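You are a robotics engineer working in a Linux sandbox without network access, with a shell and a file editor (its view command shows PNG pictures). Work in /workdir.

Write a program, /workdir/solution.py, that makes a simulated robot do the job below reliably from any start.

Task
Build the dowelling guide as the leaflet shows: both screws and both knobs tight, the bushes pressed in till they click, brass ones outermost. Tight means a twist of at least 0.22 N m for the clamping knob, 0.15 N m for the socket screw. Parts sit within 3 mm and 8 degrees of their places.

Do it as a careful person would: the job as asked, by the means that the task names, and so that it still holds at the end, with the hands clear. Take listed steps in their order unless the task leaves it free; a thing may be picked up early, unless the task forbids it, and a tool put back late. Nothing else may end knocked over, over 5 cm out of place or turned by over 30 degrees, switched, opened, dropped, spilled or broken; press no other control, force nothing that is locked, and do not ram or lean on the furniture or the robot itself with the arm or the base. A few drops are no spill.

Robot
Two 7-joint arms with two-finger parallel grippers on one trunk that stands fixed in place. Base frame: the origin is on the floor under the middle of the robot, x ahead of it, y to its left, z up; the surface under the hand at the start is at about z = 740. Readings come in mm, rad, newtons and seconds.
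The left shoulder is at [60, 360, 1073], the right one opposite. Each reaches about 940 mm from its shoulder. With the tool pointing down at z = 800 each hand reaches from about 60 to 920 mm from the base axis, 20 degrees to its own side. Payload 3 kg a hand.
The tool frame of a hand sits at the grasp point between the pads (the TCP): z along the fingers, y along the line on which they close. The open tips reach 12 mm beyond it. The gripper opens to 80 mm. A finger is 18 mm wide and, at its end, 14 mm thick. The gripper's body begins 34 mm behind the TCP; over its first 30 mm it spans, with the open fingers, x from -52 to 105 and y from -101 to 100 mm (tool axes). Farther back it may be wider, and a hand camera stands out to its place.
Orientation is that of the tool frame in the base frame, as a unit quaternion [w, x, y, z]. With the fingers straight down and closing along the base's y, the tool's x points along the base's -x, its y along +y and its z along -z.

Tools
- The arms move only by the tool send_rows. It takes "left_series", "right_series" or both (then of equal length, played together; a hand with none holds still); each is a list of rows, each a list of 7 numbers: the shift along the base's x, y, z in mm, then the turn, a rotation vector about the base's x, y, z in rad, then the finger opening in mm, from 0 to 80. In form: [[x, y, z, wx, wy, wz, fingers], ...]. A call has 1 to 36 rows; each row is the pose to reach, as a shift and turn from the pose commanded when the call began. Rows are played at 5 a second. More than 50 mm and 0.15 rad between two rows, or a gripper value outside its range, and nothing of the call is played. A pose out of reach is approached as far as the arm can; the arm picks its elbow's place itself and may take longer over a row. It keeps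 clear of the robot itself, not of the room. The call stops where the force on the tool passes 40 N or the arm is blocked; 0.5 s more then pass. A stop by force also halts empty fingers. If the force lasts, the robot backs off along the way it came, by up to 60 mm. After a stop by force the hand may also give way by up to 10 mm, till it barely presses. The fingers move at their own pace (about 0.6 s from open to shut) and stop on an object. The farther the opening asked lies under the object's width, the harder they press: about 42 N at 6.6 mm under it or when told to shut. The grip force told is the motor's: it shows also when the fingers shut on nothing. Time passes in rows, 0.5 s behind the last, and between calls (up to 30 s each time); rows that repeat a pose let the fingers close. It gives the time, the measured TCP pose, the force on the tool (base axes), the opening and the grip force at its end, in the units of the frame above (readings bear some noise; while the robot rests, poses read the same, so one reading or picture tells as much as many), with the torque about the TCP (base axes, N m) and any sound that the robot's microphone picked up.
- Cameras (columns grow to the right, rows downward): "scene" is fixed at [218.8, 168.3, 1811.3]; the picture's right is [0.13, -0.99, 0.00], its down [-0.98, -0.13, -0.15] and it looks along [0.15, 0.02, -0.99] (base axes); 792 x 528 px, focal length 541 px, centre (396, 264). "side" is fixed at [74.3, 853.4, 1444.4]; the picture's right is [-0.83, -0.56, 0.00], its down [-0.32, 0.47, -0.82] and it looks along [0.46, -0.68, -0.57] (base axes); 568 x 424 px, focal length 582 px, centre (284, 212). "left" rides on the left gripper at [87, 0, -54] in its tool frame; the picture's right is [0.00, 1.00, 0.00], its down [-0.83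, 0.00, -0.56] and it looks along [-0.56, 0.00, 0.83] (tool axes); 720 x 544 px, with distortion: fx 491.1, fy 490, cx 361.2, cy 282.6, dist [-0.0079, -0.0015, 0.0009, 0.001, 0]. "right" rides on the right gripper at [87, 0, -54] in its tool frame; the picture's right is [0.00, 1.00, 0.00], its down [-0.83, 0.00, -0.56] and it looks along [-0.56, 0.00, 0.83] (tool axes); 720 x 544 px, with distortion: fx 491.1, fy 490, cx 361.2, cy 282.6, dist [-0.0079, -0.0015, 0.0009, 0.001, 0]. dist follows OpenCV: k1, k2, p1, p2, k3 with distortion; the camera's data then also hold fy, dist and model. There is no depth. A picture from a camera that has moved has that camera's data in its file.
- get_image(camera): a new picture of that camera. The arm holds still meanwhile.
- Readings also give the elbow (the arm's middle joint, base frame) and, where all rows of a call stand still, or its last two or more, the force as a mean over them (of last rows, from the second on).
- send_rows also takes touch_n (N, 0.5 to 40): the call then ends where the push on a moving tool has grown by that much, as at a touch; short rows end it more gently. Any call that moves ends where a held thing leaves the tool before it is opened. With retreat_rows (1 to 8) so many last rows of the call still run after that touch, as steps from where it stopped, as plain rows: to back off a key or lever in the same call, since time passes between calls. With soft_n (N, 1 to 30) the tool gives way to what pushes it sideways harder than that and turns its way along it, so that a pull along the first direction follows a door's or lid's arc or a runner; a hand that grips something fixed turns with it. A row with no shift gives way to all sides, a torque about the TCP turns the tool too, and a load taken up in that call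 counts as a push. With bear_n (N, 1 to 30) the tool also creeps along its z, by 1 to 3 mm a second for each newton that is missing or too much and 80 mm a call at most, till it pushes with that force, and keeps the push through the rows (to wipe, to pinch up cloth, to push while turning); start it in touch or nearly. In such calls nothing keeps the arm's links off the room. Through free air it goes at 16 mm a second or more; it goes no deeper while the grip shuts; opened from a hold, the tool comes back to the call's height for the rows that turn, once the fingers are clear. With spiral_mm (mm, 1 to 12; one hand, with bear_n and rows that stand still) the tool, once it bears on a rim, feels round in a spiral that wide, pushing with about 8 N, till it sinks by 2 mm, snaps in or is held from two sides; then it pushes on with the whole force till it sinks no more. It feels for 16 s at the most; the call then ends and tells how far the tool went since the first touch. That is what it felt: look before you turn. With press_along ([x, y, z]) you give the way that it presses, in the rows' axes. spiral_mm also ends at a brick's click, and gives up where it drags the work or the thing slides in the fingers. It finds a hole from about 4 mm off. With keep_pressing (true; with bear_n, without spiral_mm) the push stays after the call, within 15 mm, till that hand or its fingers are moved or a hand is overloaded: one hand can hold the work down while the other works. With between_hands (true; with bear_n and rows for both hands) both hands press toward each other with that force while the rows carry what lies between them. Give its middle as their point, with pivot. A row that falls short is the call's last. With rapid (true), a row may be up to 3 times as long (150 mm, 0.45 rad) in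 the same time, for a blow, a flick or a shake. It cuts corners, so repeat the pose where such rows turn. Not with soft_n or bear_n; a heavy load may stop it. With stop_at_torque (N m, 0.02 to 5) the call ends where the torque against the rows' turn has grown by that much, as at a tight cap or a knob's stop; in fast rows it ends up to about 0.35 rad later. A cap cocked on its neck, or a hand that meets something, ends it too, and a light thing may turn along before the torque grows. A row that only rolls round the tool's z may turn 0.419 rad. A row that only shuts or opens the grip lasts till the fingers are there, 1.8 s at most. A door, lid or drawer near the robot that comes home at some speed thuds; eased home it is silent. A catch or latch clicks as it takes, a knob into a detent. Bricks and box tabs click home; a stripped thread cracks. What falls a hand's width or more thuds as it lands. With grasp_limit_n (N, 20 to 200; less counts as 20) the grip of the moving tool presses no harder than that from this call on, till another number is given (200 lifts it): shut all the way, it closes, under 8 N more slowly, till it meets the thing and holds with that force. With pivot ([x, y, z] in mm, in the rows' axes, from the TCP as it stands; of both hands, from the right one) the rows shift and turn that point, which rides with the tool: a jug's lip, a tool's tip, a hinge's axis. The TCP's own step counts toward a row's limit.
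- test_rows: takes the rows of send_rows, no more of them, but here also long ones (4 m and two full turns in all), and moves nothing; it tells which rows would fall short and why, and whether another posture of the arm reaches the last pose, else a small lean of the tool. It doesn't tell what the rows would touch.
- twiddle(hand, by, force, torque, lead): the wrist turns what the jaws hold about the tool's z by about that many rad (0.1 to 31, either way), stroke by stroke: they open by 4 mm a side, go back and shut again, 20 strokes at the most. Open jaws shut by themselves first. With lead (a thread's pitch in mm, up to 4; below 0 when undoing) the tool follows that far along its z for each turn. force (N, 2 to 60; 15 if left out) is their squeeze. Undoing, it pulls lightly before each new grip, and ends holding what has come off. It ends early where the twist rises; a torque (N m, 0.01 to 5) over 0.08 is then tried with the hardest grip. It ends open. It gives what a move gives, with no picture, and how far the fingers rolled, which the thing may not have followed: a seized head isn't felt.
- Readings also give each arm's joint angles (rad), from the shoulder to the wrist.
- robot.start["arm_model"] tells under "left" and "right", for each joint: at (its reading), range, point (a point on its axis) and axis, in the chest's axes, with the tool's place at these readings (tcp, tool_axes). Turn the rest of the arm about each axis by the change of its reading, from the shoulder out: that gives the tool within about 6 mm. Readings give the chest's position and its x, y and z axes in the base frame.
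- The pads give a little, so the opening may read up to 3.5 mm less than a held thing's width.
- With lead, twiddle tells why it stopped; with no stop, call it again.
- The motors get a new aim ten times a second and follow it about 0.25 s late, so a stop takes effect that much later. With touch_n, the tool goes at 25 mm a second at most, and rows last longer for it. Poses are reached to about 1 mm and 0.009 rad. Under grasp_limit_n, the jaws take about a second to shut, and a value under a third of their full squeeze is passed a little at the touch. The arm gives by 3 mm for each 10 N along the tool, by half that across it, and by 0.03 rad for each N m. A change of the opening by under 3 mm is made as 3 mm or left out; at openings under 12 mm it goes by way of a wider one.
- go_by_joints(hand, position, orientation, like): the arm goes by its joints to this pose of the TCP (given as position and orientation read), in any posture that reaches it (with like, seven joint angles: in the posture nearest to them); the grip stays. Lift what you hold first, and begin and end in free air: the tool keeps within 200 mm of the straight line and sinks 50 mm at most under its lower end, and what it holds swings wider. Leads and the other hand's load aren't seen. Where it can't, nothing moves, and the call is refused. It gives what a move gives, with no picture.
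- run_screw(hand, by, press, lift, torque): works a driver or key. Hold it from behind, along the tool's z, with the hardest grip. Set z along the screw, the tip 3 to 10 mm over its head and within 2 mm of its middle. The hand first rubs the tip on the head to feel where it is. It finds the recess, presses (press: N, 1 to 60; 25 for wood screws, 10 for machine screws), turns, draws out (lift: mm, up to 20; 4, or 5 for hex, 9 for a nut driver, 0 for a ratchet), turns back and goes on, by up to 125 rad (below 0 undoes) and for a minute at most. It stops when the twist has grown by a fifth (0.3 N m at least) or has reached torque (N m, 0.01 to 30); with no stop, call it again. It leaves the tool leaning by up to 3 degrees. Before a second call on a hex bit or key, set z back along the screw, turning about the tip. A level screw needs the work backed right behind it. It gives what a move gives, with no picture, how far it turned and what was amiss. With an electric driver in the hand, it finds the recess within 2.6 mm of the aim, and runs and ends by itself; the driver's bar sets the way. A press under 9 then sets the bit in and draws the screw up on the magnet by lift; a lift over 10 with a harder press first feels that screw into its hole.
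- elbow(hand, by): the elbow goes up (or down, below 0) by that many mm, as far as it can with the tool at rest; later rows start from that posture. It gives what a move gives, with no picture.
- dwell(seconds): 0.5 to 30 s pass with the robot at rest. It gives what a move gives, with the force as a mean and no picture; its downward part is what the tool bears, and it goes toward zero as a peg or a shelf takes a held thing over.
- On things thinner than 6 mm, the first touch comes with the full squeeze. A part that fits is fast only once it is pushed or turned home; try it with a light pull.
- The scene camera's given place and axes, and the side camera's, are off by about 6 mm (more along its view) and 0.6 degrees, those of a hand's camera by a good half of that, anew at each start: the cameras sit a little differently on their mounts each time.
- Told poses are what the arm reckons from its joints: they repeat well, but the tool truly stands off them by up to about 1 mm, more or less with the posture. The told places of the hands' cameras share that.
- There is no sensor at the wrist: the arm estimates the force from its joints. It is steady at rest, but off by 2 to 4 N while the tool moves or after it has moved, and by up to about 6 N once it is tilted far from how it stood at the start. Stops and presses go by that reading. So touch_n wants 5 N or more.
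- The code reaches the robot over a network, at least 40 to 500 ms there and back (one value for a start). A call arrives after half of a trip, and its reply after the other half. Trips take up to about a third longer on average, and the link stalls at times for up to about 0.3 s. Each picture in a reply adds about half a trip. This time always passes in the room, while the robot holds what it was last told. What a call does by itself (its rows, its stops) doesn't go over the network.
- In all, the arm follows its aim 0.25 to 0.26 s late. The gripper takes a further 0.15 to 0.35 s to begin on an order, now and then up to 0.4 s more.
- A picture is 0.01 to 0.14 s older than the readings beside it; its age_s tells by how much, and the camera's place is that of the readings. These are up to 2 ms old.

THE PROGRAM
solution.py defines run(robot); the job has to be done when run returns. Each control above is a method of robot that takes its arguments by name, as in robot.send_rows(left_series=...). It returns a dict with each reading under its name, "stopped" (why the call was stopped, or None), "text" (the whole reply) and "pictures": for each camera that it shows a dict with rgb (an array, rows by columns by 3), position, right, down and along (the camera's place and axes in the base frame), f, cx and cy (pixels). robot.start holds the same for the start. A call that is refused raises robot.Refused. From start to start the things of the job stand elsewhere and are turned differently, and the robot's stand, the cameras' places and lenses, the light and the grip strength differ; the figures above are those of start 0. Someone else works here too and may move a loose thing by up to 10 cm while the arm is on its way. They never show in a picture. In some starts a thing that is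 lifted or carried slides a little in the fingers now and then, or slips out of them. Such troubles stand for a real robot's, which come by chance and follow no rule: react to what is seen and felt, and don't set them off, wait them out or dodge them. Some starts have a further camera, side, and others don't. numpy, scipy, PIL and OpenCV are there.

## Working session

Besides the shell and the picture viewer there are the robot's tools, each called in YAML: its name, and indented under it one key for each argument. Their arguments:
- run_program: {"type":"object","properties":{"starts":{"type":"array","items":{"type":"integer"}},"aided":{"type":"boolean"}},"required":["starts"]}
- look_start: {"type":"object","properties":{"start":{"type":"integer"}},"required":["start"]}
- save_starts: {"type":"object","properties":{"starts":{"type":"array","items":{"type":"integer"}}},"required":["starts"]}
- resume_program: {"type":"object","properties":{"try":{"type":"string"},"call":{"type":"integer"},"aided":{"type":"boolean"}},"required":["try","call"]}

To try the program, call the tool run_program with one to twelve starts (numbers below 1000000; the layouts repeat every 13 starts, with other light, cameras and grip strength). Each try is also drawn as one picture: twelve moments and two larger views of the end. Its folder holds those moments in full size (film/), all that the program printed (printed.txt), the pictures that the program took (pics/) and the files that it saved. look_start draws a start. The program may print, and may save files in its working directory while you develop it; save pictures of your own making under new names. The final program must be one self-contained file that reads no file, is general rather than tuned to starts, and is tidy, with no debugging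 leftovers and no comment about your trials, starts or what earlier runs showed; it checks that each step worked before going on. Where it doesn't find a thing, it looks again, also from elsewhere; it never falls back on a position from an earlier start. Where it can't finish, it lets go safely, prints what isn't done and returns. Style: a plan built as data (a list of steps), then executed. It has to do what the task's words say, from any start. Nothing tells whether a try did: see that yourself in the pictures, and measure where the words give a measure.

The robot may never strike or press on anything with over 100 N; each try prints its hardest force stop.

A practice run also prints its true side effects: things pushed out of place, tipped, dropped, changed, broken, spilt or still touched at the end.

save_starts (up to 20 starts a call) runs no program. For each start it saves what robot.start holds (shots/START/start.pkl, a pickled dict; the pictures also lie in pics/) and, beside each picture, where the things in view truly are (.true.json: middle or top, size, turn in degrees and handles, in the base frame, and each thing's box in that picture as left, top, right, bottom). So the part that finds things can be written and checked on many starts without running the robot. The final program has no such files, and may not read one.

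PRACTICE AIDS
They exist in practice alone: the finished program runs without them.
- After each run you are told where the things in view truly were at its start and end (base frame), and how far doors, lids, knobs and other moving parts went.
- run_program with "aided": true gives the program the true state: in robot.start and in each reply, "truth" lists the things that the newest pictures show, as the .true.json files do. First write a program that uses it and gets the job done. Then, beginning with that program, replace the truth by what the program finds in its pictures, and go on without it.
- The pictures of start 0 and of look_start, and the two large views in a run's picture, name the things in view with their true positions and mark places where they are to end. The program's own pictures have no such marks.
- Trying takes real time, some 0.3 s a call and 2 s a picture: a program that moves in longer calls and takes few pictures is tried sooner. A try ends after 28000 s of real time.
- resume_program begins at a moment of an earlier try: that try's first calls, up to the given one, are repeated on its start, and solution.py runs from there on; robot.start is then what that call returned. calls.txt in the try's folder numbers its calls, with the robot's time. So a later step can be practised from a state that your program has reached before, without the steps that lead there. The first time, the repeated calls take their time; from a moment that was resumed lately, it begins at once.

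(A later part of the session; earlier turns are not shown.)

```bash
cd /workdir; ls; wc -l src/*.py scratch/dev.py; cat runs/019_start0/trace.txt | cut -c1-220 | head -220
```

```text
__pycache__
pics
runs
scratch
shots
solution.py
src
start0
   88 src/a_geom.py
  119 src/b_view.py
  114 src/c_shape.py
   70 src/d_fit.py
  130 src/e_kinds.py
  122 src/f_world.py
  161 src/g_find.py
  128 src/h_hand.py
  199 src/i_grasp.py
  372 src/j_cell.py
  210 src/k_steps.py
   99 scratch/dev.py
 1812 total
STEP 0 find the base and the parts call 0 t 0.0 real 0
   #1 2.8 send l 7  p[390.7, 201.1, 1100.1] F[0.2, -0.1, -0.6] T-0.09 w19.8 
   #2 pic 0 left calibrate
   #3 pic 1 right calibrate
   #4 7.2 send l 13  p[373.8, 104.3, 910.9] F[-0.9, -0.3, 0.1] T0.16 w19.8 
   #5 pic 2 left calibrate
   #6 11.2 send l 12  p[454.1, 111.0, 921.7] F[-2.0, 1.3, 0.1] T0.06 w19.8 
   #7 pic 3 left calibrate
   #8 13.2 send l 6  p[382.9, 234.0, 997.8] F[-1.6, 2.0, 0.0] T-0.09 w19.8 
   #9 pic 4 left calibrate
   #10 16.7 send l 13  p[420.0, 138.9, 919.0] F[0.0, 0.1, -1.2] T0.04 w19.8 
   #11 pic 5 left calibrate
   #12 19.7 send l 11  p[388.7, 85.6, 925.8] F[-0.1, -1.1, -0.5] T-0.06 w19.8 
   #13 pic 6 left calibrate
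   #14 26.2 send l 23  p[359.5, 469.9, 999.8] F[-0.9, 0.2, -0.8] T-0.07 w19.8 
   #15 pic 7 right calibrate
   #16 29.4 send l 12  p[360.6, 470.1, 999.8] F[-0.1, 0.9, -1.0] T-0.03 w19.8 
   #17 pic 8 right calibrate
   #18 31.5 send l 6  p[359.7, 470.1, 1000.3] F[0.2, -0.1, -1.0] T0.01 w19.8 
   #19 pic 9 right calibrate
   #20 34.9 send l 13  p[359.7, 470.2, 1000.3] F[-0.5, -0.3, -0.8] T-0.01 w19.8 
   #21 pic 10 right calibrate
   #22 37.9 send l 11  p[360.9, 470.2, 999.7] F[-0.5, 0.4, -0.9] T-0.11 w19.8 
   #23 pic 11 right calibrate
calibrate [(array([-0.1, -3.3, -5.6]), array([ 0. , -0.2, -0.1]), array([ 0.3, -0.9, -0. ]), [0.14, 0.26, 5.33]), (array([-2.8,  2.7, -3.5]), array([-0.2, -0.2,  0.4]), array([-0.3,  0.9,  0. ]), [0.11, 0.23, 5.05])]   c
   #24 44.8 send l 25  p[359.2, 470.9, 1000.1] F[0.8, 0.2, -0.7] T0.02 w19.8 
   #25 pic 12 right survey
   #26 46.2 send l 3  p[360.1, 471.3, 1000.4] F[1.4, -0.1, -0.2] T0.03 w19.8 
   #27 pic 13 right survey
   #28 48.7 send l 8  p[359.2, 469.9, 999.2] F[-0.5, -1.0, -0.2] T-0.02 w19.8 
   #29 pic 14 right survey
   #30 50.3 send l 3  p[359.7, 471.3, 1000.6] F[-0.6, -0.9, -0.4] T-0.03 w19.8 
   #31 pic 15 right survey
   #32 52.1 send l 5  p[359.7, 470.9, 1000.1] F[0.2, -0.1, -0.4] T-0.07 w19.8 
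   #33 pic 16 right survey
   #34 53.5 send l 3  p[359.4, 470.9, 999.9] F[-0.4, -0.1, -0.2] T-0.06 w19.8 
   #35 pic 17 right survey
   #36 56.8 send l 11  p[557.1, 93.9, 1016.9] F[-1.3, 1.5, -1.0] T-0.04 w19.8 
   #37 pic 18 left survey
   #38 58.2 send l 3  p[530.5, 137.2, 1017.0] F[-0.9, 1.8, -0.6] T0.01 w19.8 
   #39 pic 19 left survey
   #40 60.0 send l 5  p[556.4, 285.3, 1018.2] F[-0.6, 1.4, -0.4] T0.12 w19.8 
   #41 pic 20 left survey
   #42 61.4 send l 3  p[531.3, 327.3, 1017.7] F[-1.9, 2.0, -0.6] T-0.01 w19.8 
   #43 pic 21 left survey
   #44 63.4 send l 5  p[373.2, 283.6, 1016.6] F[-0.9, 1.3, -1.0] T0.02 w19.8 
   #45 pic 22 left survey
   #46 64.9 send l 3  p[348.2, 327.7, 1016.9] F[-1.2, 0.8, -0.5] T-0.04 w19.8 
   #47 pic 23 left survey
   #48 89.0 send l 15  p[359.4, 470.2, 1000.5] F[-1.0, 0.6, -0.9] T-0.08 w19.8 
   #49 pic 24 right survey
   #50 90.4 send l 3  p[360.1, 471.5, 999.6] F[-0.2, -0.1, 0.0] T-0.01 w19.8 
   #51 pic 25 right survey
   #52 93.2 send l 9  p[359.8, 470.4, 999.9] F[-1.0, 0.0, -0.7] T-0.13 w19.8 
   #53 pic 26 right survey
   #54 94.7 send l 3  p[359.7, 470.6, 999.9] F[-0.3, -0.4, -0.1] T-0.08 w19.8 
   #55 pic 27 right survey
   #56 96.5 send l 5  p[359.9, 471.1, 1000.2] F[0.3, 1.0, -0.5] T-0.07 w19.8 
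   #57 pic 28 right survey
   #58 97.9 send l 3  p[359.8, 471.1, 1000.2] F[0.6, 0.3, 0.1] T-0.07 w19.8 
   #59 pic 29 right survey
   #60 101.7 send l 11  p[594.4, 96.8, 1017.2] F[-0.6, 1.0, 0.0] T-0.12 w19.8 
   #61 pic 30 left survey
   #62 103.1 send l 3  p[548.0, 116.3, 1017.5] F[-1.6, -0.4, -1.0] T-0.04 w19.8 
   #63 pic 31 left survey
   #64 105.7 send l 5  p[594.8, 285.3, 1017.1] F[-1.6, 1.4, -1.7] T-0.02 w19.8 
   #65 pic 32 left survey
   #66 107.2 send l 3  p[549.2, 306.8, 1017.8] F[0.2, 0.0, 0.6] T-0.05 w19.8 
   #67 pic 33 left survey
   #68 109.0 send l 5  p[404.3, 307.1, 1016.8] F[-0.6, 1.0, -0.4] T-0.03 w19.8 
   #69 pic 34 left survey
   #70 110.4 send l 3  p[359.5, 328.3, 1017.3] F[-1.0, 0.0, -0.5] T0.03 w19.8 
   #71 pic 35 left survey
survey 
      work board [439.9 114.8 746. ] yaw -179.9 tilt 0.0 
      base [481.  114.9 788. ] yaw 0.1 tilt 0.0 err[-0.  -0.1 -0. ] yaw -90.0 tilt 0
      stand [516.7 -75.  763. ] yaw -90.1 tilt 0.0 
      washer rest [519.8 299.9 759. ] yaw 90.0 tilt 0.0 
      guide plate [382.3 114.9 757. ] yaw 0.1 tilt 0.0 err[ 0.3 -0.1  0. ] yaw -90.0 tilt 0
      stop bar [575.9 125.8 761. ] yaw 4.3 tilt 0.0 err[-0.1 -0.2 -0. ] yaw -86.0 tilt 0
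      hex key [581.8 -75.1 811. ] yaw -179.7 tilt 0.9 
      knob [422.8 312.8 765. ] yaw 8.9 tilt 0.0 err[-0.2 -0.2 -0. ] yaw 9.0 tilt 0
      knob [286.4 196.7 765. ] yaw 15.7 tilt 0.0 err[ 0.4 -0.3 -0. ] yaw -164.0 tilt 0
      brass bush [324.6  -6.  761.9] yaw -1.3 tilt 0.0 err[ 0.6 -0.  -0.1] yaw -56.0 tilt 0
      brass bush [265.5  74.5 752.9] yaw 0.7 tilt 0.0 err[ 0.5 -0.5 -0.1] yaw -3.0 tilt 0
      washer [547.9 299.7 767. ] yaw -2.2 tilt 0.0 err[-0.1 -0.3 -0. ] yaw -90.0 tilt 0
      washer [491.9 299.9 767. ] yaw 4.5 tilt 0.0 err[-0.1 -0.1 -0. ] yaw -90.0 tilt 0
      steel bush [265.1 -13.4 757.2] yaw 0.9 tilt 2.4 err[ 2.1 -1.4  4.2] yaw 12.0 tilt 0
      steel bush [529.9 248.7 761.9] yaw -0.2 tilt 0.0 err[-0.1 -0.3 -0.1] yaw 71.0 tilt 0
      socket screw [627.4 123.  745.8] yaw 46.0 tilt 88.8 err[ 0.4 -0.  -0.2] yaw 168.0 tilt 89
      socket screw [ 332.5 -100.4  755.7] yaw 16.0 tilt 85.0 err[ 0.5 -0.4 -1.3] yaw -105.0 tilt 82
      spacer [344.9 269.7 763. ] yaw 52.0 tilt 0.0 err[-0.1 -0.3 -0. ] yaw -128.0 tilt 0
      spacer [620.9 -22.1 753.6] yaw 179.5 tilt 3.4 err[ 0.9 -0.1 -0.4] yaw 90.0 tilt 0  [0.31, 0.29, 0.31, 0.33, 0.36, 0.34] cpu 66.2
STEP 1 lay the stop bar in the recess call 71 t 110.4 real 186
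plan_pick cost 68.3 right p[576.6  86.7 776.4] lean 31 yaw 96 held[  0.  -38.9  24.5] psi 30 w 22 o 31 moved [0. 0. 0.]  cpu 1.8
   #72 143.0 send l 9  p[359.7, 471.0, 999.9] F[0.6, -0.3, -0.6] T-0.13 w19.8 
   #73 149.1 send r 27  p[569.7, 106.0, 812.7] F[1.6, -0.6, 0.3] T-0.15 w31.4 
   #74 pic 36 right pick
refit True stop bar [575.8 125.9 761. ] yaw 4.5 tilt 0.0 err[-0.2 -0.1 -0. ] yaw -86.0 tilt 0 moved [-0.1  0.1  0. ] [1.27] cpu 0.0
   #75 150.6 send r 3  p[571.6, 101.4, 801.8] F[0.5, 0.4, 0.1] T-0.19 w31.4 
   #76 152.8 send r 8 {'touch_n': 7} p[577.0, 85.0, 776.7] F[1.2, -0.4, 1.0] T0.0 w31.4 
   #77 154.0 send r 1  p[577.2, 85.3, 777.4] F[0.8, -0.1, 1.9] T-0.07 w21.8 
   #78 156.1 send r 7  p[576.4, 85.5, 826.9] F[0.2, -0.9, -0.9] T-0.09 w21.8 
   #79 pic 37 right pick
refit_load stop bar [572.2 126.  810.7] yaw 8.6 tilt 6.8 err[ 0.2 -0.  -0.3] yaw -81.0 tilt 7 grasp [-42.5   0.   -5.8] rot 29.8  [1.15] cpu 0.0
plan_put NONE   cpu 0.1
   #80 161.7 send r 23  p[440.4, -8.3, 927.7] F[0.5, -2.9, -4.6] T0.14 w21.8 
   #81 pic 38 right hand_over
refit_load stop bar [440.3  -2.8 970.6] yaw -0.2 tilt 104.2 err[ 0.3  1.2 -0.4] yaw 89.0 tilt 105 grasp [-42.6   0.1  -6.6] rot 29.2  [0.71, 0.34, 0.57, 0.21] cpu 0.0
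   #82 167.2 send l 23  p[441.1, 152.4, 1010.1] F[-1.3, 1.1, 0.7] T-0.04 w31.8 
   #83 169.8 send l 10  p[440.1, 33.0, 978.9] F[-0.7, 1.2, 0.3] T0.02 w31.8 
   #84 171.8 send l 7 {'touch_n': 7} p[440.1, 7.0, 973.2] F[-1.5, 0.7, 0.1] T0.03 w31.8 
   #85 173.1 send l 1  p[440.4, 7.0, 973.2] F[-0.3, 0.5, -0.2] T0.13 w21.8 
   #86 174.3 send r 1  p[440.3, -8.1, 927.4] F[-0.2, -3.4, -3.2] T0.19 w34.7 
   #87 176.8 send r 9  p[440.3, -153.1, 966.1] F[-0.6, -3.5, -1.1] T-0.02 w34.7 
   #88 182.0 send r 23  p[360.5, -471.2, 999.6] F[0.3, -0.5, -0.4] T-0.09 w34.7 
   #89 pic 39 left hand_over
refit_load stop bar [440.4  -4.7 970.4] yaw -0.3 tilt 105.4 err[ 0.4 -0.7  0.4] yaw 90.0 tilt 105 grasp [-0.2  0.2 10.9] rot 179.1  [1.3] cpu 0.0
hand_over cost 4.0 left p[440.4   5.7 972.7] lean 76 yaw -90 held[ 0.  -0.   0.3] psi 180 w 22 o 32  [0.71, 0.34, 0.57, 0.21, 1.3] cpu 0.3
plan_put cost 0.3 left p[508.8 115.3 795.9] lean 1 yaw -90 held[-0.2 -0.4 -1.9] psi 179 w 23 o 35   cpu 0.0
plan_put cost 0.3 left p[508.8 115.3 795.9] lean 1 yaw -90 held[-0.2 -0.4 -1.9] psi 179 w 23 o 35   cpu 0.0
   #90 185.2 send l 11  p[508.6, 116.2, 872.8] F[-0.4, -0.1, -0.8] T-0.02 w21.8 
   #91 pic 40 left aim_at
refit_load stop bar [509.  114.9 859.7] yaw 0.1 tilt 178.7 err[-0.  -0.1 -2.3] yaw 90.0 tilt 179 grasp [-0.   0.1 13.1] rot 177.4  [1.15] cpu 0.0
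refit True base [481.4 114.8 788. ] yaw 0.2 tilt 0.0 err[ 0.4 -0.2 -0. ] yaw -90.0 tilt 0 moved [ 0.4 -0.1 -0. ] [0.87] cpu 0.0
   #92 187.9 send l 9  p[508.8, 116.7, 805.1] F[-0.1, 0.1, 0.5] T0.11 w21.8 
   #93 pic 41 left aim_at
refit_load stop bar [509.3 115.2 791.6] yaw -0.1 tilt 179.1 err[ 0.3 -0.8 -2.4] yaw 90.0 tilt 178 grasp [-0.1  0.3 13.5] rot 176.8  [1.18] cpu 0.0
refit True base [481.8 114.5 788. ] yaw 0.4 tilt 0.0 err[ 0.8 -0.5 -0. ] yaw -90.0 tilt 0 moved [ 0.5 -0.2 -0. ] [0.8, 0.58] cpu 0.1
   #94 189.2 send l 2  p[510.1, 116.9, 805.5] F[0.3, 1.0, -0.3] T-0.03 w21.8 
   #95 190.9 send l 4 {'touch_n': 7} p[509.4, 115.9, 796.8] F[0.0, -0.3, 2.8] T0.01 w21.8 
   #96 191.9 send l 1  p[508.7, 116.0, 795.4] F[-1.1, 0.4, 0.6] T0.12 w34.7 
   #97 193.5 send l 5  p[509.0, 116.4, 840.9] F[-0.3, 0.5, -0.5] T0.02 w34.7 
   #98 pic 42 left confirm
refit False base [481.8 114.5 788. ] yaw 0.4 tilt 0.0 err[ 0.8 -0.5 -0. ] yaw -90.0 tilt 0 moved [0. 0. 0.] [0.65, 0.65] cpu 0.1
refit True stop bar [509.3 114.7 784. ] yaw 0.2 tilt 180.0 err[ 0.3 -0.3 -0. ] yaw 90.0 tilt 180 moved [-0.6 -0.1 -0. ] [1.19] cpu 0.0
PRINT The dowelling guide is built.
```

```bash
cd /workdir; cat src/a_geom.py src/b_view.py src/c_shape.py
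```

```text
from dataclasses import dataclass, replace
from functools import cache

import cv2
import numpy as np
from scipy.spatial.transform import Rotation

X, Y, Z = np.eye(3)


# ---------------------------------------------------------------- geometry

def unit(v):
    v = np.asarray(v, float)
    return v / np.maximum(np.linalg.norm(v, axis=-1, keepdims=True), 1e-9)


def rot(vector):
    return cv2.Rodrigues(np.asarray(vector, float))[0]


def rotvec(matrix):
    return Rotation.from_matrix(matrix).as_rotvec()


def turn(axis, degrees):
    return rot(unit(axis) * np.radians(degrees))


def angle(a, b):
    """Degrees between two directions."""
    return float(np.degrees(np.arccos(np.clip(unit(a) @ unit(b), -1, 1))))


def swing(a, b):
    """The shortest rotation that takes direction a to direction b."""
    axis = np.cross(a, b)
    if np.linalg.norm(axis) < 1e-6:
        axis = np.cross(a, X if abs(unit(a)[0]) < 0.9 else Y)
    return turn(axis, angle(a, b))


def heading(v):
    return float(np.degrees(np.arctan2(v[1], v[0])))


def wrap(degrees, period=360.0):
    return (degrees + period / 2) % period - period / 2


def lattice(*ticks):
    return np.stack(np.meshgrid(*ticks, indexing="ij"), -1)


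class Pose:
    """A rigid placement: rotation R, then shift p (mm)."""

    def __init__(self, p=(0, 0, 0), R=None):
        self.p = np.array(p, float)
        self.R = np.eye(3) if R is None else np.array(R, float)

    def __call__(self, points):
        return np.asarray(points, float) @ self.R.T + self.p

    def __matmul__(self, other):
        return Pose(self(other.p), self.R @ other.R)

    def inv(self):
        return Pose(-self.R.T @ self.p, self.R.T)

    def shifted(self, shift):
        return Pose(self.p + shift, self.R)

    def turned(self, R, about=None):
        about = self.p if about is None else np.asarray(about, float)
        return Pose(about + R @ (self.p - about), R @ self.R)

    @property
    def axis(self):
        return self.R[:, 2]

    @property
    def tilt(self):
        return angle(self.axis, Z)

    @property
    def yaw(self):
        return heading(self.R[:, 0])


# ---------------------------------------------------------------- pictures

CAMERA = Pose((87, 0, -54), np.column_stack([Y, (-0.8272, 0, -0.5619), (-0.5619, 0, 0.8272)]))   # in the tool frame


def box_corners(x, y, z):
    return np.array([(a, b, c) for a in x for b in y for c in z], float)


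class View:
    """A hand camera's picture. The hand's bias and its camera's mount (shift and rotation in the camera's
    axes) correct the told place; its white is the colour that the work board has in this camera."""

    def __init__(self, picture, hand):
        self.rgb, self.opening, self.white = np.asarray(picture["rgb"]), hand.width, hand.white
        self.height, self.width = self.rgb.shape[:2]
        self.focal = np.array([picture["f"], picture.get("fy", picture["f"])], float)
        self.centre = np.array([picture["cx"], picture["cy"]], float)
        self.dist = np.array(picture.get("dist", np.zeros(5)), float)
        u, _, vt = np.linalg.svd(np.column_stack([picture[k] for k in ("right", "down", "along")]))
        self.told = Pose(picture["position"] + hand.bias, u @ vt)
        self.tool = self.told @ CAMERA.inv()
        self.remount(hand.mount)

    def remount(self, mount):
        self.mount = np.array(mount, float)
        self.pose = self.told @ Pose(mount[:3], rot(mount[3:]))
        self.fingers = np.zeros((self.height, self.width), np.uint8)
        for side in (1, -1):
            inner = side * (self.opening / 2 - 0.5)
            corners = np.vstack([box_corners((-11, 11), (inner, inner + side * 18), (13,)),
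                                 box_corners((-13, 14), (inner, inner + side * 36), (-30,))])
            cv2.fillConvexPoly(self.fingers, cv2.convexHull(self.project(self.tool(corners)).astype(np.int32)), 1)

    def depth(self, points):
        return (np.asarray(points, float) - self.pose.p) @ self.pose.axis

    def project(self, points):
        local = (np.asarray(points, float) - self.pose.p) @ self.pose.R
        x, y = (local[..., k] / np.maximum(local[..., 2], 1.0) for k in (0, 1))
        k1, k2, p1, p2, k3 = self.dist
        r2 = np.minimum(x * x + y * y, 2.0)
        radial = 1 + r2 * (k1 + r2 * (k2 + r2 * k3))
        bent = np.stack([x * radial + 2 * p1 * x * y + p2 * (r2 + 2 * x * x),
                         y * radial + 2 * p2 * x * y + p1 * (r2 + 2 * y * y)], -1)
        return bent * self.focal + self.centre

    def rays(self, pixels):
        flat = (np.asarray(pixels, float).reshape(-1, 1, 2) - self.centre) / self.focal
        flat = cv2.undistortPoints(flat, np.eye(3), self.dist).reshape(-1, 2)
        return unit(np.column_stack([flat, np.ones(len(flat))]) @ self.pose.R.T)

    def on_level(self, pixels, z):
        """Where the pixels' rays meet the level z."""
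        rays = self.rays(pixels)
        return self.pose.p + rays * ((z - self.pose.p[2]) / rays[:, 2:])

    def sees(self, points, margin=4):
        """Which points lie in the picture and not behind a finger."""
        pixels = self.project(points)
        inside = ((pixels >= margin) & (pixels < (self.width - margin, self.height - margin))).all(-1)
        column, row = (np.clip(pixels[..., k], 0, size - 1).astype(int) for k, size in enumerate((self.width, self.height)))
        between = np.abs((points - self.tool.p) @ self.tool.R[:, 1]) < self.opening / 2 - 0.5
        return inside & (between | (self.fingers[row, column] == 0))

    def colours(self, pixels):
        pixels = np.asarray(pixels, np.float32)
        grid = pixels.reshape(len(pixels), -1, 2)
        found = cv2.remap(self.rgb, grid[..., 0], grid[..., 1], cv2.INTER_LINEAR, borderMode=cv2.BORDER_REPLICATE)
        return found.reshape(*pixels.shape[:-1], 3).astype(np.float32)

    def tints(self, points):
        """Redness, yellowness and brightness at these points, as logarithms and relative to the board."""
        red, green, blue = np.moveaxis(np.log(self.colours(self.project(points)) + 6), -1, 0)
        return np.stack([red - green, green - blue, green], -1) - self.white

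    def edges_near(self, pixels, normals, reach):
        """Along each normal: the offset (px) and the contrast of the clearest edge, nearer ones preferred."""
        steps = np.arange(-reach - 2, reach + 2.1, 0.5)
        along = normals[:, ::-1] * (1, -1)
        line = pixels[:, None] + normals[:, None] * steps[:, None]
        profile = sum((self.colours(line + k * along[:, None]) / 255) ** 1.5 for k in (-1.2, 0, 1.2)) / 3
        profile = (profile[:, :-2] + profile[:, 1:-1] + profile[:, 2:]) / 3
        slope = np.linalg.norm(profile[:, 4:] - profile[:, :-4], axis=2)
        level = np.log(profile + 0.04)
        contrast = np.linalg.norm(level[:, 5:-1] - level[:, 1:-5], axis=2)
        contrast *= (slope[:, 1:-1] >= slope[:, :-2]) & (slope[:, 1:-1] > slope[:, 2:])
        steps = steps[4:-4]
        merit = np.sqrt(contrast) * np.exp(-0.5 * (steps / (0.8 * reach)) ** 2)
        rows, best = np.arange(len(pixels)), merit.argmax(1)
        before, top, after = (slope[rows, best + k] for k in range(3))
        fine = 0.25 * (before - after) / np.minimum(before - 2 * top + after, -1e-6)
        return steps[best] + np.clip(fine, -0.25, 0.25), contrast[rows, best]


class EdgeMap:
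    """How clear an edge of each direction is round a point of a view, smeared by about 2 mm."""
    DIRECTIONS = 8

    def __init__(self, view, centre, radius):
        scale = view.focal[0] / view.depth(centre)
        self.size = 2 * int(1.5 * radius * scale) + 1
        self.corner = np.round(view.project(centre)) - self.size // 2
        pixels = lattice(np.arange(self.size), np.arange(self.size))[..., ::-1] + self.corner
        level = cv2.GaussianBlur(np.log((view.colours(pixels) / 255) ** 1.5 + 0.04), (0, 0), 0.8)
        dx, dy = (cv2.Sobel(level, cv2.CV_32F, *order, scale=0.3) for order in ((1, 0), (0, 1)))
        turns = np.arange(self.DIRECTIONS) * np.pi / self.DIRECTIONS
        across = [np.linalg.norm(float(np.cos(a)) * dx + float(np.sin(a)) * dy, axis=2) for a in turns]
        smear = np.ones((2 * round(0.7 * scale) + 1,) * 2)
        layers = [np.clip((across[k] - 1.5 * across[k - self.DIRECTIONS // 2]) / 0.3, 0, 1) for k in range(len(turns))]
        self.clarity = np.ravel([cv2.GaussianBlur(cv2.dilate(layer, smear), (0, 0), 0.7 * scale) for layer in layers])

    def total(self, pixels, normals, shifts):
        """The sum over the edge points, for each shift (px) of them all."""
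        direction = np.round(np.arctan2(normals[:, 1], normals[:, 0]) * self.DIRECTIONS / np.pi) % self.DIRECTIONS
        first = (direction * self.size ** 2 + np.round(pixels - self.corner) @ (1, self.size)).astype(int)
        return self.clarity.take(first[:, None] + (np.round(shifts) @ (1, self.size)).astype(int), mode="clip").sum(0)


# ---------------------------------------------------------------- shapes

def circle(radius, x=0.0, y=0.0, lobes=0.0):
    a = np.linspace(0, 2 * np.pi, 72, endpoint=False)
    radius = radius + lobes * np.cos(6 * a)
    return np.column_stack([x + radius * np.cos(a), y + radius * np.sin(a)])


def oblong(length, width, x=0.0, y=0.0):
    return np.array([[1, 1], [-1, 1], [-1, -1], [1, -1]]) * (length / 2, width / 2) + (x, y)


class Prism:
    """An outline (counter-clockwise) with holes, drawn out from level low to level high, its rims rounded."""
    CELL = 0.25

    def __init__(self, outline, low, high, holes=(), rounding=0.0):
        self.outline, self.low, self.high, self.holes, self.rounding = outline, low, high, holes, rounding
        self.corner = outline.min(0) - 1
        self.mask = np.zeros(np.ceil((outline.max(0) + 1 - self.corner) / self.CELL).astype(int)[::-1], np.uint8)
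        for value, ring in [(1, outline)] + [(0, hole) for hole in holes]:
            cv2.fillPoly(self.mask, [np.round((ring - self.corner) / self.CELL).astype(np.int32)], value)

    def contains(self, points):
        inside = (points[..., 2] > self.low) & (points[..., 2] < self.high)
        cell = np.round((points[inside][:, :2] - self.corner) / self.CELL).astype(int)
        ix, iy = (np.clip(cell[:, k], 0, self.mask.shape[1 - k] - 1) for k in (0, 1))
        inside[inside] = self.mask[iy, ix] > 0
        return inside

    def rims(self, spacing):
        """Points on the upper and lower rims: place, tangent, the normals of the two faces that meet there,
        the rounding, and whether the rim is a hole's."""
        for ring, is_hole in [(self.outline, False)] + [(hole[::-1], True) for hole in self.holes]:
            closed = np.vstack([ring, ring[:1]])
            run = np.r_[0, np.cumsum(np.linalg.norm(np.diff(closed, axis=0), axis=1))]
            count = max(16, int(run[-1] / spacing))
            at = (np.arange(count) + 0.5) * run[-1] / count
            xy = np.column_stack([np.interp(at, run, closed[:, k]) for k in (0, 1)])
            tangent = np.pad(unit(np.diff(closed, axis=0))[np.searchsorted(run, at) - 1], ((0, 0), (0, 1)))
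            for level, up in ((self.high, 1), (self.low, -1)):
                yield (np.column_stack([xy, np.full(count, level)]), tangent, np.cross(tangent, Z),
                       np.tile(up * Z, (count, 1)), np.full(count, self.rounding), np.full(count, is_hole))

    def uprights(self, eye, spacing):
        """Points on the upright lines that show from eye: outlines against the background, and corners."""
        sides = np.roll(self.outline, -1, 0) - self.outline
        offset = eye[:2] - self.outline
        facing = sides[:, 1] * offset[:, 0] - sides[:, 0] * offset[:, 1] > 0
        before = np.roll(facing, 1)
        corners = self.outline[facing | before if len(sides) == 4 else facing != before]
        count = max(1, int((self.high - self.low) / spacing))
        levels = self.low + (np.arange(count) + 0.5) * (self.high - self.low) / count
        return np.column_stack([np.repeat(corners, count, 0), np.tile(levels, len(corners))])

    def skin(self, spacing):
        """Points all over the surface, the holes left closed."""
        ring = np.vstack([rim[0] for rim in self.rims(spacing) if not rim[5][0] and rim[3][0, 2] > 0])[:, :2]
        face = lattice(*(np.arange(a, b, spacing) for a, b in zip(self.outline.min(0), self.outline.max(0))))
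        filled = Prism(self.outline, -1, 1).contains(np.pad(face, ((0, 0), (0, 0), (0, 1))))
        levels = np.linspace(self.low, self.high, 2 + int((self.high - self.low) / spacing))
        layers = [(ring, level) for level in levels] + [(face[filled], self.low), (face[filled], self.high)]
        return np.vstack([np.column_stack([xy, np.full(len(xy), level)]) for xy, level in layers])


class Shape:
    """A solid made of prisms, which can tell the edges that show from a viewpoint."""
    MARCH = np.array([0.8, 1.3, 2, 3, 4, 5.5, 7, 9, 11, 13.5, 16, 19, 22, 26, 30, 35, 41, 48, 56, 65, 75, 86])

    def __init__(self, spacing, *prisms):
        self.prisms, self.spacing = prisms, spacing
        rims = [np.concatenate(column) for column in zip(*(rim for prism in prisms for rim in prism.rims(spacing)))]
        point, _, side, cap = rims[:4]
        covered = self.contains(point - 0.4 * side + 0.4 * cap)
        flush = self.contains(point + 0.4 * side - 0.4 * cap) | covered & ~self.contains(point + 0.4 * side + 0.4 * cap)
        rims[4] = rims[4] * ~covered
        self.rims = [column[~flush] for column in rims]
        self.skin = np.vstack([prism.skin(1.4) for prism in prisms]).astype(np.float32)
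        self.sample = np.random.default_rng(0).permutation(self.skin)[:400].astype(float)
        self.middle = self.skin[:, 2].max() / 2 * Z
        self.radius = float(np.linalg.norm(self.skin - self.middle, axis=1).max())

    def contains(self, points):
        return np.any([prism.contains(points) for prism in self.prisms], axis=0)

    def hides(self, points, eye):
        return self.contains(points[:, None] + unit(eye - points)[:, None] * self.MARCH[:, None]).any(1)

    def screens(self, points, eye):
        """Like hides, for points of other things."""
        sight = unit(eye - points)
        nearest = ((self.middle - points) * sight).sum(1)
        close = np.linalg.norm(points + nearest[:, None] * sight - self.middle, axis=1) < self.radius
        runs = nearest[close, None] + np.arange(-self.radius, self.radius, 1.8)
        close[close] = (self.contains(points[close, None] + sight[close, None] * runs[..., None]) & (runs > 1.5)).any(1)
        return close

    def edges(self, eye):
        """Points on the edges that show from eye, and their tangents."""
        point, tangent, side, cap, rounding, hole = self.rims
        sight = unit(eye - point)
        cap_shows, side_shows = (sight * cap).sum(1) > 0.05, (sight * side).sum(1) > 0.05
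        crease = cap_shows & side_shows
        keep = (cap_shows | side_shows & ~hole) & ~(crease & (rounding > 2))
        keep[keep] = ~self.hides((point + 0.3 * side + 0.3 * cap)[keep], eye)
        grazed = unit(np.cross(tangent, sight))
        grazed *= np.sign((grazed * (side + cap)).sum(1, keepdims=True))
        point = point + rounding[:, None] * (np.where(crease[:, None], unit(side + cap), grazed) - side - cap)
        upright = np.vstack([prism.uprights(eye, self.spacing) for prism in self.prisms])
        aside = 0.45 * unit(np.cross(eye - upright, Z))
        upright = upright[~(self.hides(upright + aside, eye) & self.hides(upright - aside, eye))]
        return np.vstack([point[keep], upright]), np.vstack([tangent[keep], np.tile(Z, (len(upright), 1))])
```

```bash
cd /workdir; cat src/d_fit.py src/e_kinds.py src/f_world.py
```

```text
# ---------------------------------------------------------------- fitting shapes to pictures

def shown(points, view, others):
    """Which points the view shows, past the other things."""
    keep = view.sees(points)
    for other in others:
        local = other.pose.inv()
        keep[keep] = ~other.shape.screens(local(points[keep]), local(view.pose.p))
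    return keep


def outline(shape, pose, view, others=()):
    """The shape's edge points that the view shows: their places, pixels and normals in the picture."""
    points, tangents = shape.edges(pose.inv()(view.pose.p))
    points, tangents = pose(points), tangents @ pose.R.T
    pixels = view.project(points)
    ahead = view.project(points + tangents) - pixels
    keep = shown(points, view, others) & (np.linalg.norm(ahead, axis=1) * view.depth(points) > 0.25 * view.focal[0])
    return points[keep], pixels[keep], unit(ahead[keep])[:, ::-1] * (1, -1)


def fit(shape, pose, views, slack, reaches=(4, 3, 2, 2), others=(), axes=np.eye(3), calibrate=False):
    """Draw the shape onto the pictures' edges. `slack` tells how far the pose may be off: mm along and degrees
    about the given axes. With `calibrate`, the mount of the views' camera is fitted as well."""
    start = pose
    stiffness = 1 / np.r_[slack[:3], np.radians(slack[3:]), [4] * 3, [0.01] * 3] ** 2
    for reach in reaches:
        middle = pose(shape.middle)
        rows, offsets, weights = [np.zeros((0, 12))], [[]], [[]]
        for view in views:
            points, pixels, normals = outline(shape, pose, view, others)
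            if len(points) < 8:
                continue
            offset, contrast = view.edges_near(pixels, normals, reach)
            local = (points - view.pose.p) @ view.pose.R
            slope = normals * view.focal / local[:, 2:]
            slope = np.column_stack([slope, -(slope * local[:, :2]).sum(1) / local[:, 2]])
            pull = slope @ view.pose.R.T
            rows.append(np.hstack([pull @ axes, np.cross(points - middle, pull) @ axes, -slope, -np.cross(local, slope)]))
            offsets.append(offset)
            weights.append(np.minimum(contrast / 0.3, 1) ** 2 * min(1, 60 / len(points)))
        size = 12 if calibrate else 6
        rows, offsets, weights = np.vstack(rows)[:, :size], np.concatenate(offsets), np.concatenate(weights)
        moved = np.r_[(middle - start(shape.middle)) @ axes, rotvec(pose.R @ start.R.T) @ axes, views[0].mount]
        step = np.zeros(size)
        for scale in (reach, reach / 2, reach / 4, reach / 5):
            trusted = rows.T * weights / (1 + ((offsets - rows @ step) / scale) ** 2)
            step = np.linalg.solve(trusted @ rows + np.diag(stiffness[:size]),
                                   trusted @ offsets - (stiffness * moved)[:size])
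        pose = pose.turned(rot(axes @ step[3:6]), middle).shifted(axes @ step[:3])
        if calibrate:
            for view in views:
                view.remount(moved[6:] + step[6:])
    return pose


def agreement(shape, pose, views, others=()):
    """The share of the shape's edges that the pictures bear out, from 0 to 1. Edges of all directions count alike."""
    marks, counts = np.zeros(4), np.full(4, 1e-3)
    for view in views:
        points, pixels, normals = outline(shape, pose, view, others)
        if len(points) >= 8:
            tolerance = max(1.0, 0.25 * view.focal[0] / view.depth(points).mean())
            offset, contrast = view.edges_near(pixels, normals, 2 * tolerance)
            direction = np.round(np.arctan2(normals[:, 1], normals[:, 0]) * 4 / np.pi).astype(int) % 4
            marks += np.bincount(direction, np.minimum(contrast / 0.3, 1) * np.exp(-0.5 * (offset / tolerance) ** 2), 4)
            counts += np.bincount(direction, minlength=4)
    return float(np.average((marks / counts) ** 0.5, weights=np.minimum(counts, counts.sum() / 10)) ** 2)


# ---------------------------------------------------------------- the things of the job

TABLE = 740.0


@dataclass(frozen=True)
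class Paint:
    """A colour as View.tints tells it."""
    red: float
    yellow: float
    spread: float
    darkest: float = -9.0
    brightest: float = 9.0

    def match(self, tints):
        off = np.hypot(tints[..., 0] - self.red, 0.6 * (tints[..., 1] - self.yellow)) / self.spread
        within = np.minimum(tints[..., 2] - self.darkest, self.brightest - tints[..., 2])
        return np.exp(-0.5 * off ** 2) * np.clip(0.5 + within / 0.5, 0, 1)


@dataclass(frozen=True)
class Spot:
    """What gives a thing away from above: a patch of colour, or a hole in one, and its heights over the ground."""
    paint: Paint
    width: float
    length: float
    heights: tuple = (10,)
    hole: bool = False


@dataclass(frozen=True)
class Grip:
    """A stretch from level low to level high that is `width` wide between two faces `span` long (0: it is round).
    The jaws may close from any of the sides (degrees about the thing's axis), or along the axis if there are
    none, and at any of the slides along the thing's length."""
    width: float
    low: float
    high: float
    sides: tuple = tuple(range(0, 360, 15))
    span: float = 0.0
    slides: tuple = (0,)


@dataclass(frozen=True, eq=False)
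class Kind:
    """A shape stands on its origin, its long side along y. `clarity` is the share of its edges that pictures
    usually show. It looks the same after `period` degrees (0: it is round) and, if it `flips`, upside down.
    On level ground it rests at one of the tilts; if it `tumbles`, it may lean on an edge at any."""
    name: str
    shape: Shape
    clarity: float
    paint: Paint
    spot: Spot
    count: int = 1
    period: float = 180
    flips: bool = False
    tilts: tuple = (0,)
    tumbles: bool = False
    grips: tuple = ()

    @property
    def all_tilts(self):
        return np.arange(0, 91 if self.flips else 181, 15) if self.tumbles else self.tilts

    def likenesses(self):
        """The turns that leave it looking the same."""
        ends = [Pose()] + [Pose(2 * self.shape.middle, turn(Y, 180))] * self.flips
        return [Pose(R=turn(Z, spin)) @ end for end in ends for spin in np.arange(0, 360, self.period or 15)]


PLY, BIRCH, WOOD = Paint(0, 0, 0.035), Paint(0, 0, 0.08, -0.9), Paint(0.115, 0.105, 0.045)
METAL, CHROME = Paint(-0.09, -0.22, 0.05, -0.9), Paint(-0.09, -0.22, 0.06, -1.4)
CHARCOAL, BLACK = Paint(-0.1, -0.22, 0.08, -2.1, -0.5), Paint(-0.05, -0.15, 0.2, brightest=-1.15)
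BLUE, RED, YELLOW = Paint(-0.82, -0.81, 0.3), Paint(0.75, 0.18, 0.2), Paint(0.16, 0.78, 0.17)


def bush(name, bore, paint):
    shape = Shape(1.5, Prism(circle(7), 0, 10, [circle(bore)], 0.8), Prism(circle(9.9), 10, 19.8, [circle(bore)], 0.8))
    return Kind(name, shape, 0.76, paint, Spot(paint, 20, 20, (16,)), count=2, period=0, tilts=(0, 180), tumbles=True,
                grips=(Grip(19.8, 10.5, 19.3), Grip(14, 0.5, 9.5)))


BOARD = Kind("work board", Shape(8, Prism(oblong(370, 500), 0, 3), Prism(oblong(330, 490), 3, 12)),
             0.8, PLY, Spot(PLY, 330, 490))
BASE = Kind("base", Shape(3, Prism(oblong(92, 216), 0, 23, [circle(4.2, 28, y) for y in (-46, 46)]),
                          Prism(oblong(92, 216), 23, 26, [oblong(23, 141, 28)]),
                          *(Prism(circle(4, -20, y), 26, 72, rounding=1) for y in (-86, 86))),
            0.78, WOOD, Spot(WOOD, 92, 216, (24,)), period=360)
STAND = Kind("stand", Shape(3, Prism(oblong(48, 168), 0, 22, [circle(4.4, 0, -68.5), circle(4.4, 0, -23.5), circle(3.7, 0, 65)])),
             0.75, WOOD, Spot(WOOD, 48, 168, (24,)), period=360)
REST = Kind("washer rest", Shape(3, Prism(oblong(32, 100), 0, 4), Prism(oblong(12, 100), 4, 14)),
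            0.65, WOOD, Spot(WOOD, 32, 100))
PLATE = Kind("guide plate", Shape(3, Prism(oblong(40, 208), 0, 10, [circle(7.1, 0, y) for y in (-54, -18, 18, 54)]
                                           + [circle(4.3, 0, y) for y in (-86, 86)])),
             0.85, BLUE, Spot(BLUE, 40, 208), grips=(Grip(40, 0, 10, (0, 180), 20, (0, -36, 36)),))
BAR = Kind("stop bar", Shape(3, Prism(oblong(22, 140), 0, 18, [circle(4.4, 0, y) for y in (-46, 46)], 0.4)),
           0.7, METAL, Spot(METAL, 22, 140, (16,)), flips=True, tilts=(0, 90),
           grips=(Grip(22, 0, 18, (0, 180), 20, tuple(range(-60, 61, 15))),))
KEY = Kind("hex key", Shape(2, Prism(circle(3.2), 0, 96), Prism(oblong(16, 56), 96, 112, rounding=4)),
           0.58, RED, Spot(RED, 16, 56, (90, 10)), tilts=(0, 87), grips=(Grip(16, 100, 108, (0, 180), 20), Grip(6.4, 55, 90)))
KNOB = Kind("knob", Shape(2, Prism(circle(9.1), 0, 13, [circle(4)], 0.5), Prism(circle(17.7, lobes=2.95), 13, 26, (), 1.5)),
            0.78, CHARCOAL, Spot(CHARCOAL, 36, 36, (24,)), count=2, period=60, tilts=(0, 180), tumbles=True,
            grips=(Grip(37.6, 14, 25, tuple(range(30, 360, 60)), 18), Grip(18.2, 0.5, 12.5)))
SCREW = Kind("socket screw", Shape(1.5, Prism(circle(4), 0, 24, (), 0.5), Prism(circle(6.5), 24, 32, [circle(3.2)], 0.5)),
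             0.7, BLACK, Spot(BLACK, 10, 32), count=2, period=0, tilts=(84,), tumbles=True,
             grips=(Grip(13, 24.5, 31.5), Grip(8, 1, 23), Grip(32, 0, 32, (), 7)))
WASHER = Kind("washer", Shape(1.5, Prism(circle(12), 0, 2, [circle(4.4)], 0.3)),
              0.82, METAL, Spot(METAL, 24, 24, (3,)), count=2, period=0, flips=True, tumbles=True, grips=(Grip(24, 0, 2),))
SPACER = Kind("spacer", Shape(2, Prism(oblong(30, 30), 0, 22, [circle(4.4)], 0.3)),
              0.86, BIRCH, Spot(BIRCH, 8, 8, (22, 27), True), count=2, period=90, flips=True, tumbles=True,
              grips=(Grip(30, 0, 22, (0, 90, 180, 270), 30),))
BRASS, STEEL = bush("brass bush", 4, YELLOW), bush("steel bush", 5, CHROME)
KINDS = (BOARD, BASE, STAND, REST, PLATE, BAR, KEY, KNOB, BRASS, WASHER, STEEL, SCREW, SPACER)


@dataclass(eq=False)
class Thing:
    kind: Kind
    pose: Pose
    seated: bool = False

    @property
    def shape(self):
        return self.kind.shape

    @property
    def middle(self):
        return self.pose(self.shape.middle)


# ---------------------------------------------------------------- the work place

SCAN_FOCAL = 420.0  # px, of the pictures as redrawn for stereo


class Relief:
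    """The height of everything on the table, in cells of 1 mm."""
    CORNER, SIZE = np.array([60, -620]), (860, 1240)

    def __init__(self, heights=None):
        self.heights = np.full(self.SIZE, TABLE, np.float32) if heights is None else heights.copy()
        self.swollen = {0: self.heights}

    @classmethod
    def cells(cls, points):
        return tuple(np.clip(points[..., k] - cls.CORNER[k] + 0.5, 0, cls.SIZE[k] - 1).astype(np.intp) for k in (0, 1))

    @classmethod
    def ground_plan(cls, step=1):
        return lattice(np.arange(0, cls.SIZE[0], step), np.arange(0, cls.SIZE[1], step)) + cls.CORNER.astype(float)

    def add(self, points):
        np.maximum.at(self.heights, self.cells(points), points[:, 2].astype(np.float32))

    def at(self, points, margin=1):
        """The greatest height within the margin of each point."""
        if margin not in self.swollen:
            self.swollen[margin] = cv2.dilate(self.heights, disc(margin))
        return self.swollen[margin][self.cells(points)]

    def gap(self, points, margin):
        return (points[..., 2] - self.at(points, margin)).min(-1)


def disc(radius):
    offsets = np.arange(-int(radius + 0.5), int(radius + 0.5) + 1)
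    return (np.linalg.norm(lattice(offsets, offsets), axis=2) <= radius + 0.5).astype(np.uint8)


def stereo(a, b):
    """Points on the surfaces that two views, side by side, both show."""
    right = unit(b.pose.p - a.pose.p)
    if right @ a.pose.R[:, 0] < 0:
        return stereo(b, a)
    down = unit(np.cross(a.pose.axis, right))
    pixels = lattice(np.arange(a.width), np.arange(a.width))[..., ::-1]
    rays = (pixels - a.width / 2) / SCAN_FOCAL @ (right, down) + np.cross(right, down)
    least, span, textures, seen = 24, 96, [], []
    for view in (a, b):
        points = view.pose.p + 400 * rays
        level = np.log(view.colours(view.project(points)) + 12)
        level = np.pad(level - cv2.GaussianBlur(level, (0, 0), 6), ((0, 0), (least + span, 0), (0, 0)))
        textures.append(np.clip(128 + 400 * level, 0, 255).astype(np.uint8))
        seen.append(view.sees(points, 2))
    matcher = cv2.StereoSGBM_create(least, span, 5, P1=600, P2=2400, disp12MaxDiff=1, uniquenessRatio=12,
                                    speckleWindowSize=120, speckleRange=1, mode=cv2.STEREO_SGBM_MODE_SGBM_3WAY)
    parallax = matcher.compute(*textures)[:, least + span:] / 16
    column = np.round(pixels[..., 0] - parallax).astype(int)
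    good = (parallax > least + 1) & seen[0] & (column >= 0) & seen[1][pixels[..., 1], np.clip(column, 0, a.width - 1)]
    return a.pose.p + rays[good] * (SCAN_FOCAL * np.linalg.norm(b.pose.p - a.pose.p) / parallax[good, None])


def leaning_sheets(points):
    """The heights of the flat sheets that stand leaning away from the robot, such as the leaflets."""
    plan, random = Relief.ground_plan(), np.random.default_rng(0)
    points = points[points[:, 2] > TABLE + 8][::5]
    left, levels, support = points[points[:, 2] > TABLE + 40], [Relief().heights], [np.full(Relief.SIZE[1], 0.3)]
    while len(left) > 1000:
        corners = left[random.integers(len(left), size=(400, 3))]
        normals = unit(np.cross(corners[:, 1] - corners[:, 0], corners[:, 2] - corners[:, 0]))
        on = max((np.abs((left - p) @ n) < 2 for p, n in zip(corners[:, 0], normals) if abs(n[0]) > 0.75 and n[0] * n[2] < -0.25),
                 key=np.sum, default=np.zeros(1))
        if on.sum() < 1000:
            break
        middle, normal = left[on].mean(0), np.linalg.eigh(np.cov(left[on].T))[1][:, 0]
        columns = Relief.cells(points[np.abs((points - middle) @ normal) < 2.5])[1]
        support.append(np.convolve(np.bincount(columns, minlength=Relief.SIZE[1]), np.ones(15) / 15, "same"))
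        levels.append(np.clip(middle[2] - (plan - middle[:2]) @ normal[:2] / normal[2], TABLE, TABLE + 330))
        left = left[np.abs((left - middle) @ normal) > 6]
    heights = np.array(levels, np.float32)[np.argmax(support, 0), :, np.arange(Relief.SIZE[1])].T
    return cv2.dilate(np.ascontiguousarray(heights), np.ones((1, 15)))


class World:
    """The things of the job as last seen, and the clutter round them."""

    def __init__(self):
        self.things = []
        self.clutter = Relief().heights

    def all(self, kind):
        return [thing for thing in self.things if thing.kind is kind]

    def the(self, kind):
        return self.all(kind)[0]

    def loose(self, kind):
        return [thing for thing in self.all(kind) if not thing.seated]

    def beside(self, *things):
        return [other for other in self.things if other not in things and other.kind is not BOARD]

    def relief(self, *without):
        relief = Relief(self.clutter)
        for thing in self.things:
            if thing not in without:
                relief.add(thing.pose(thing.shape.skin))
        return relief

    def ground(self):
        """The relief of all that a loose part may rest on."""
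        return self.relief(*(thing for thing in self.things if thing.kind.grips and not thing.seated))

    def update(self, thing, pose):
        """What is seated goes with the base."""
        if thing.kind is BASE:
            for rider in self.things:
                if rider.seated:
                    rider.pose = pose @ thing.pose.inv() @ rider.pose
        thing.pose = pose
```

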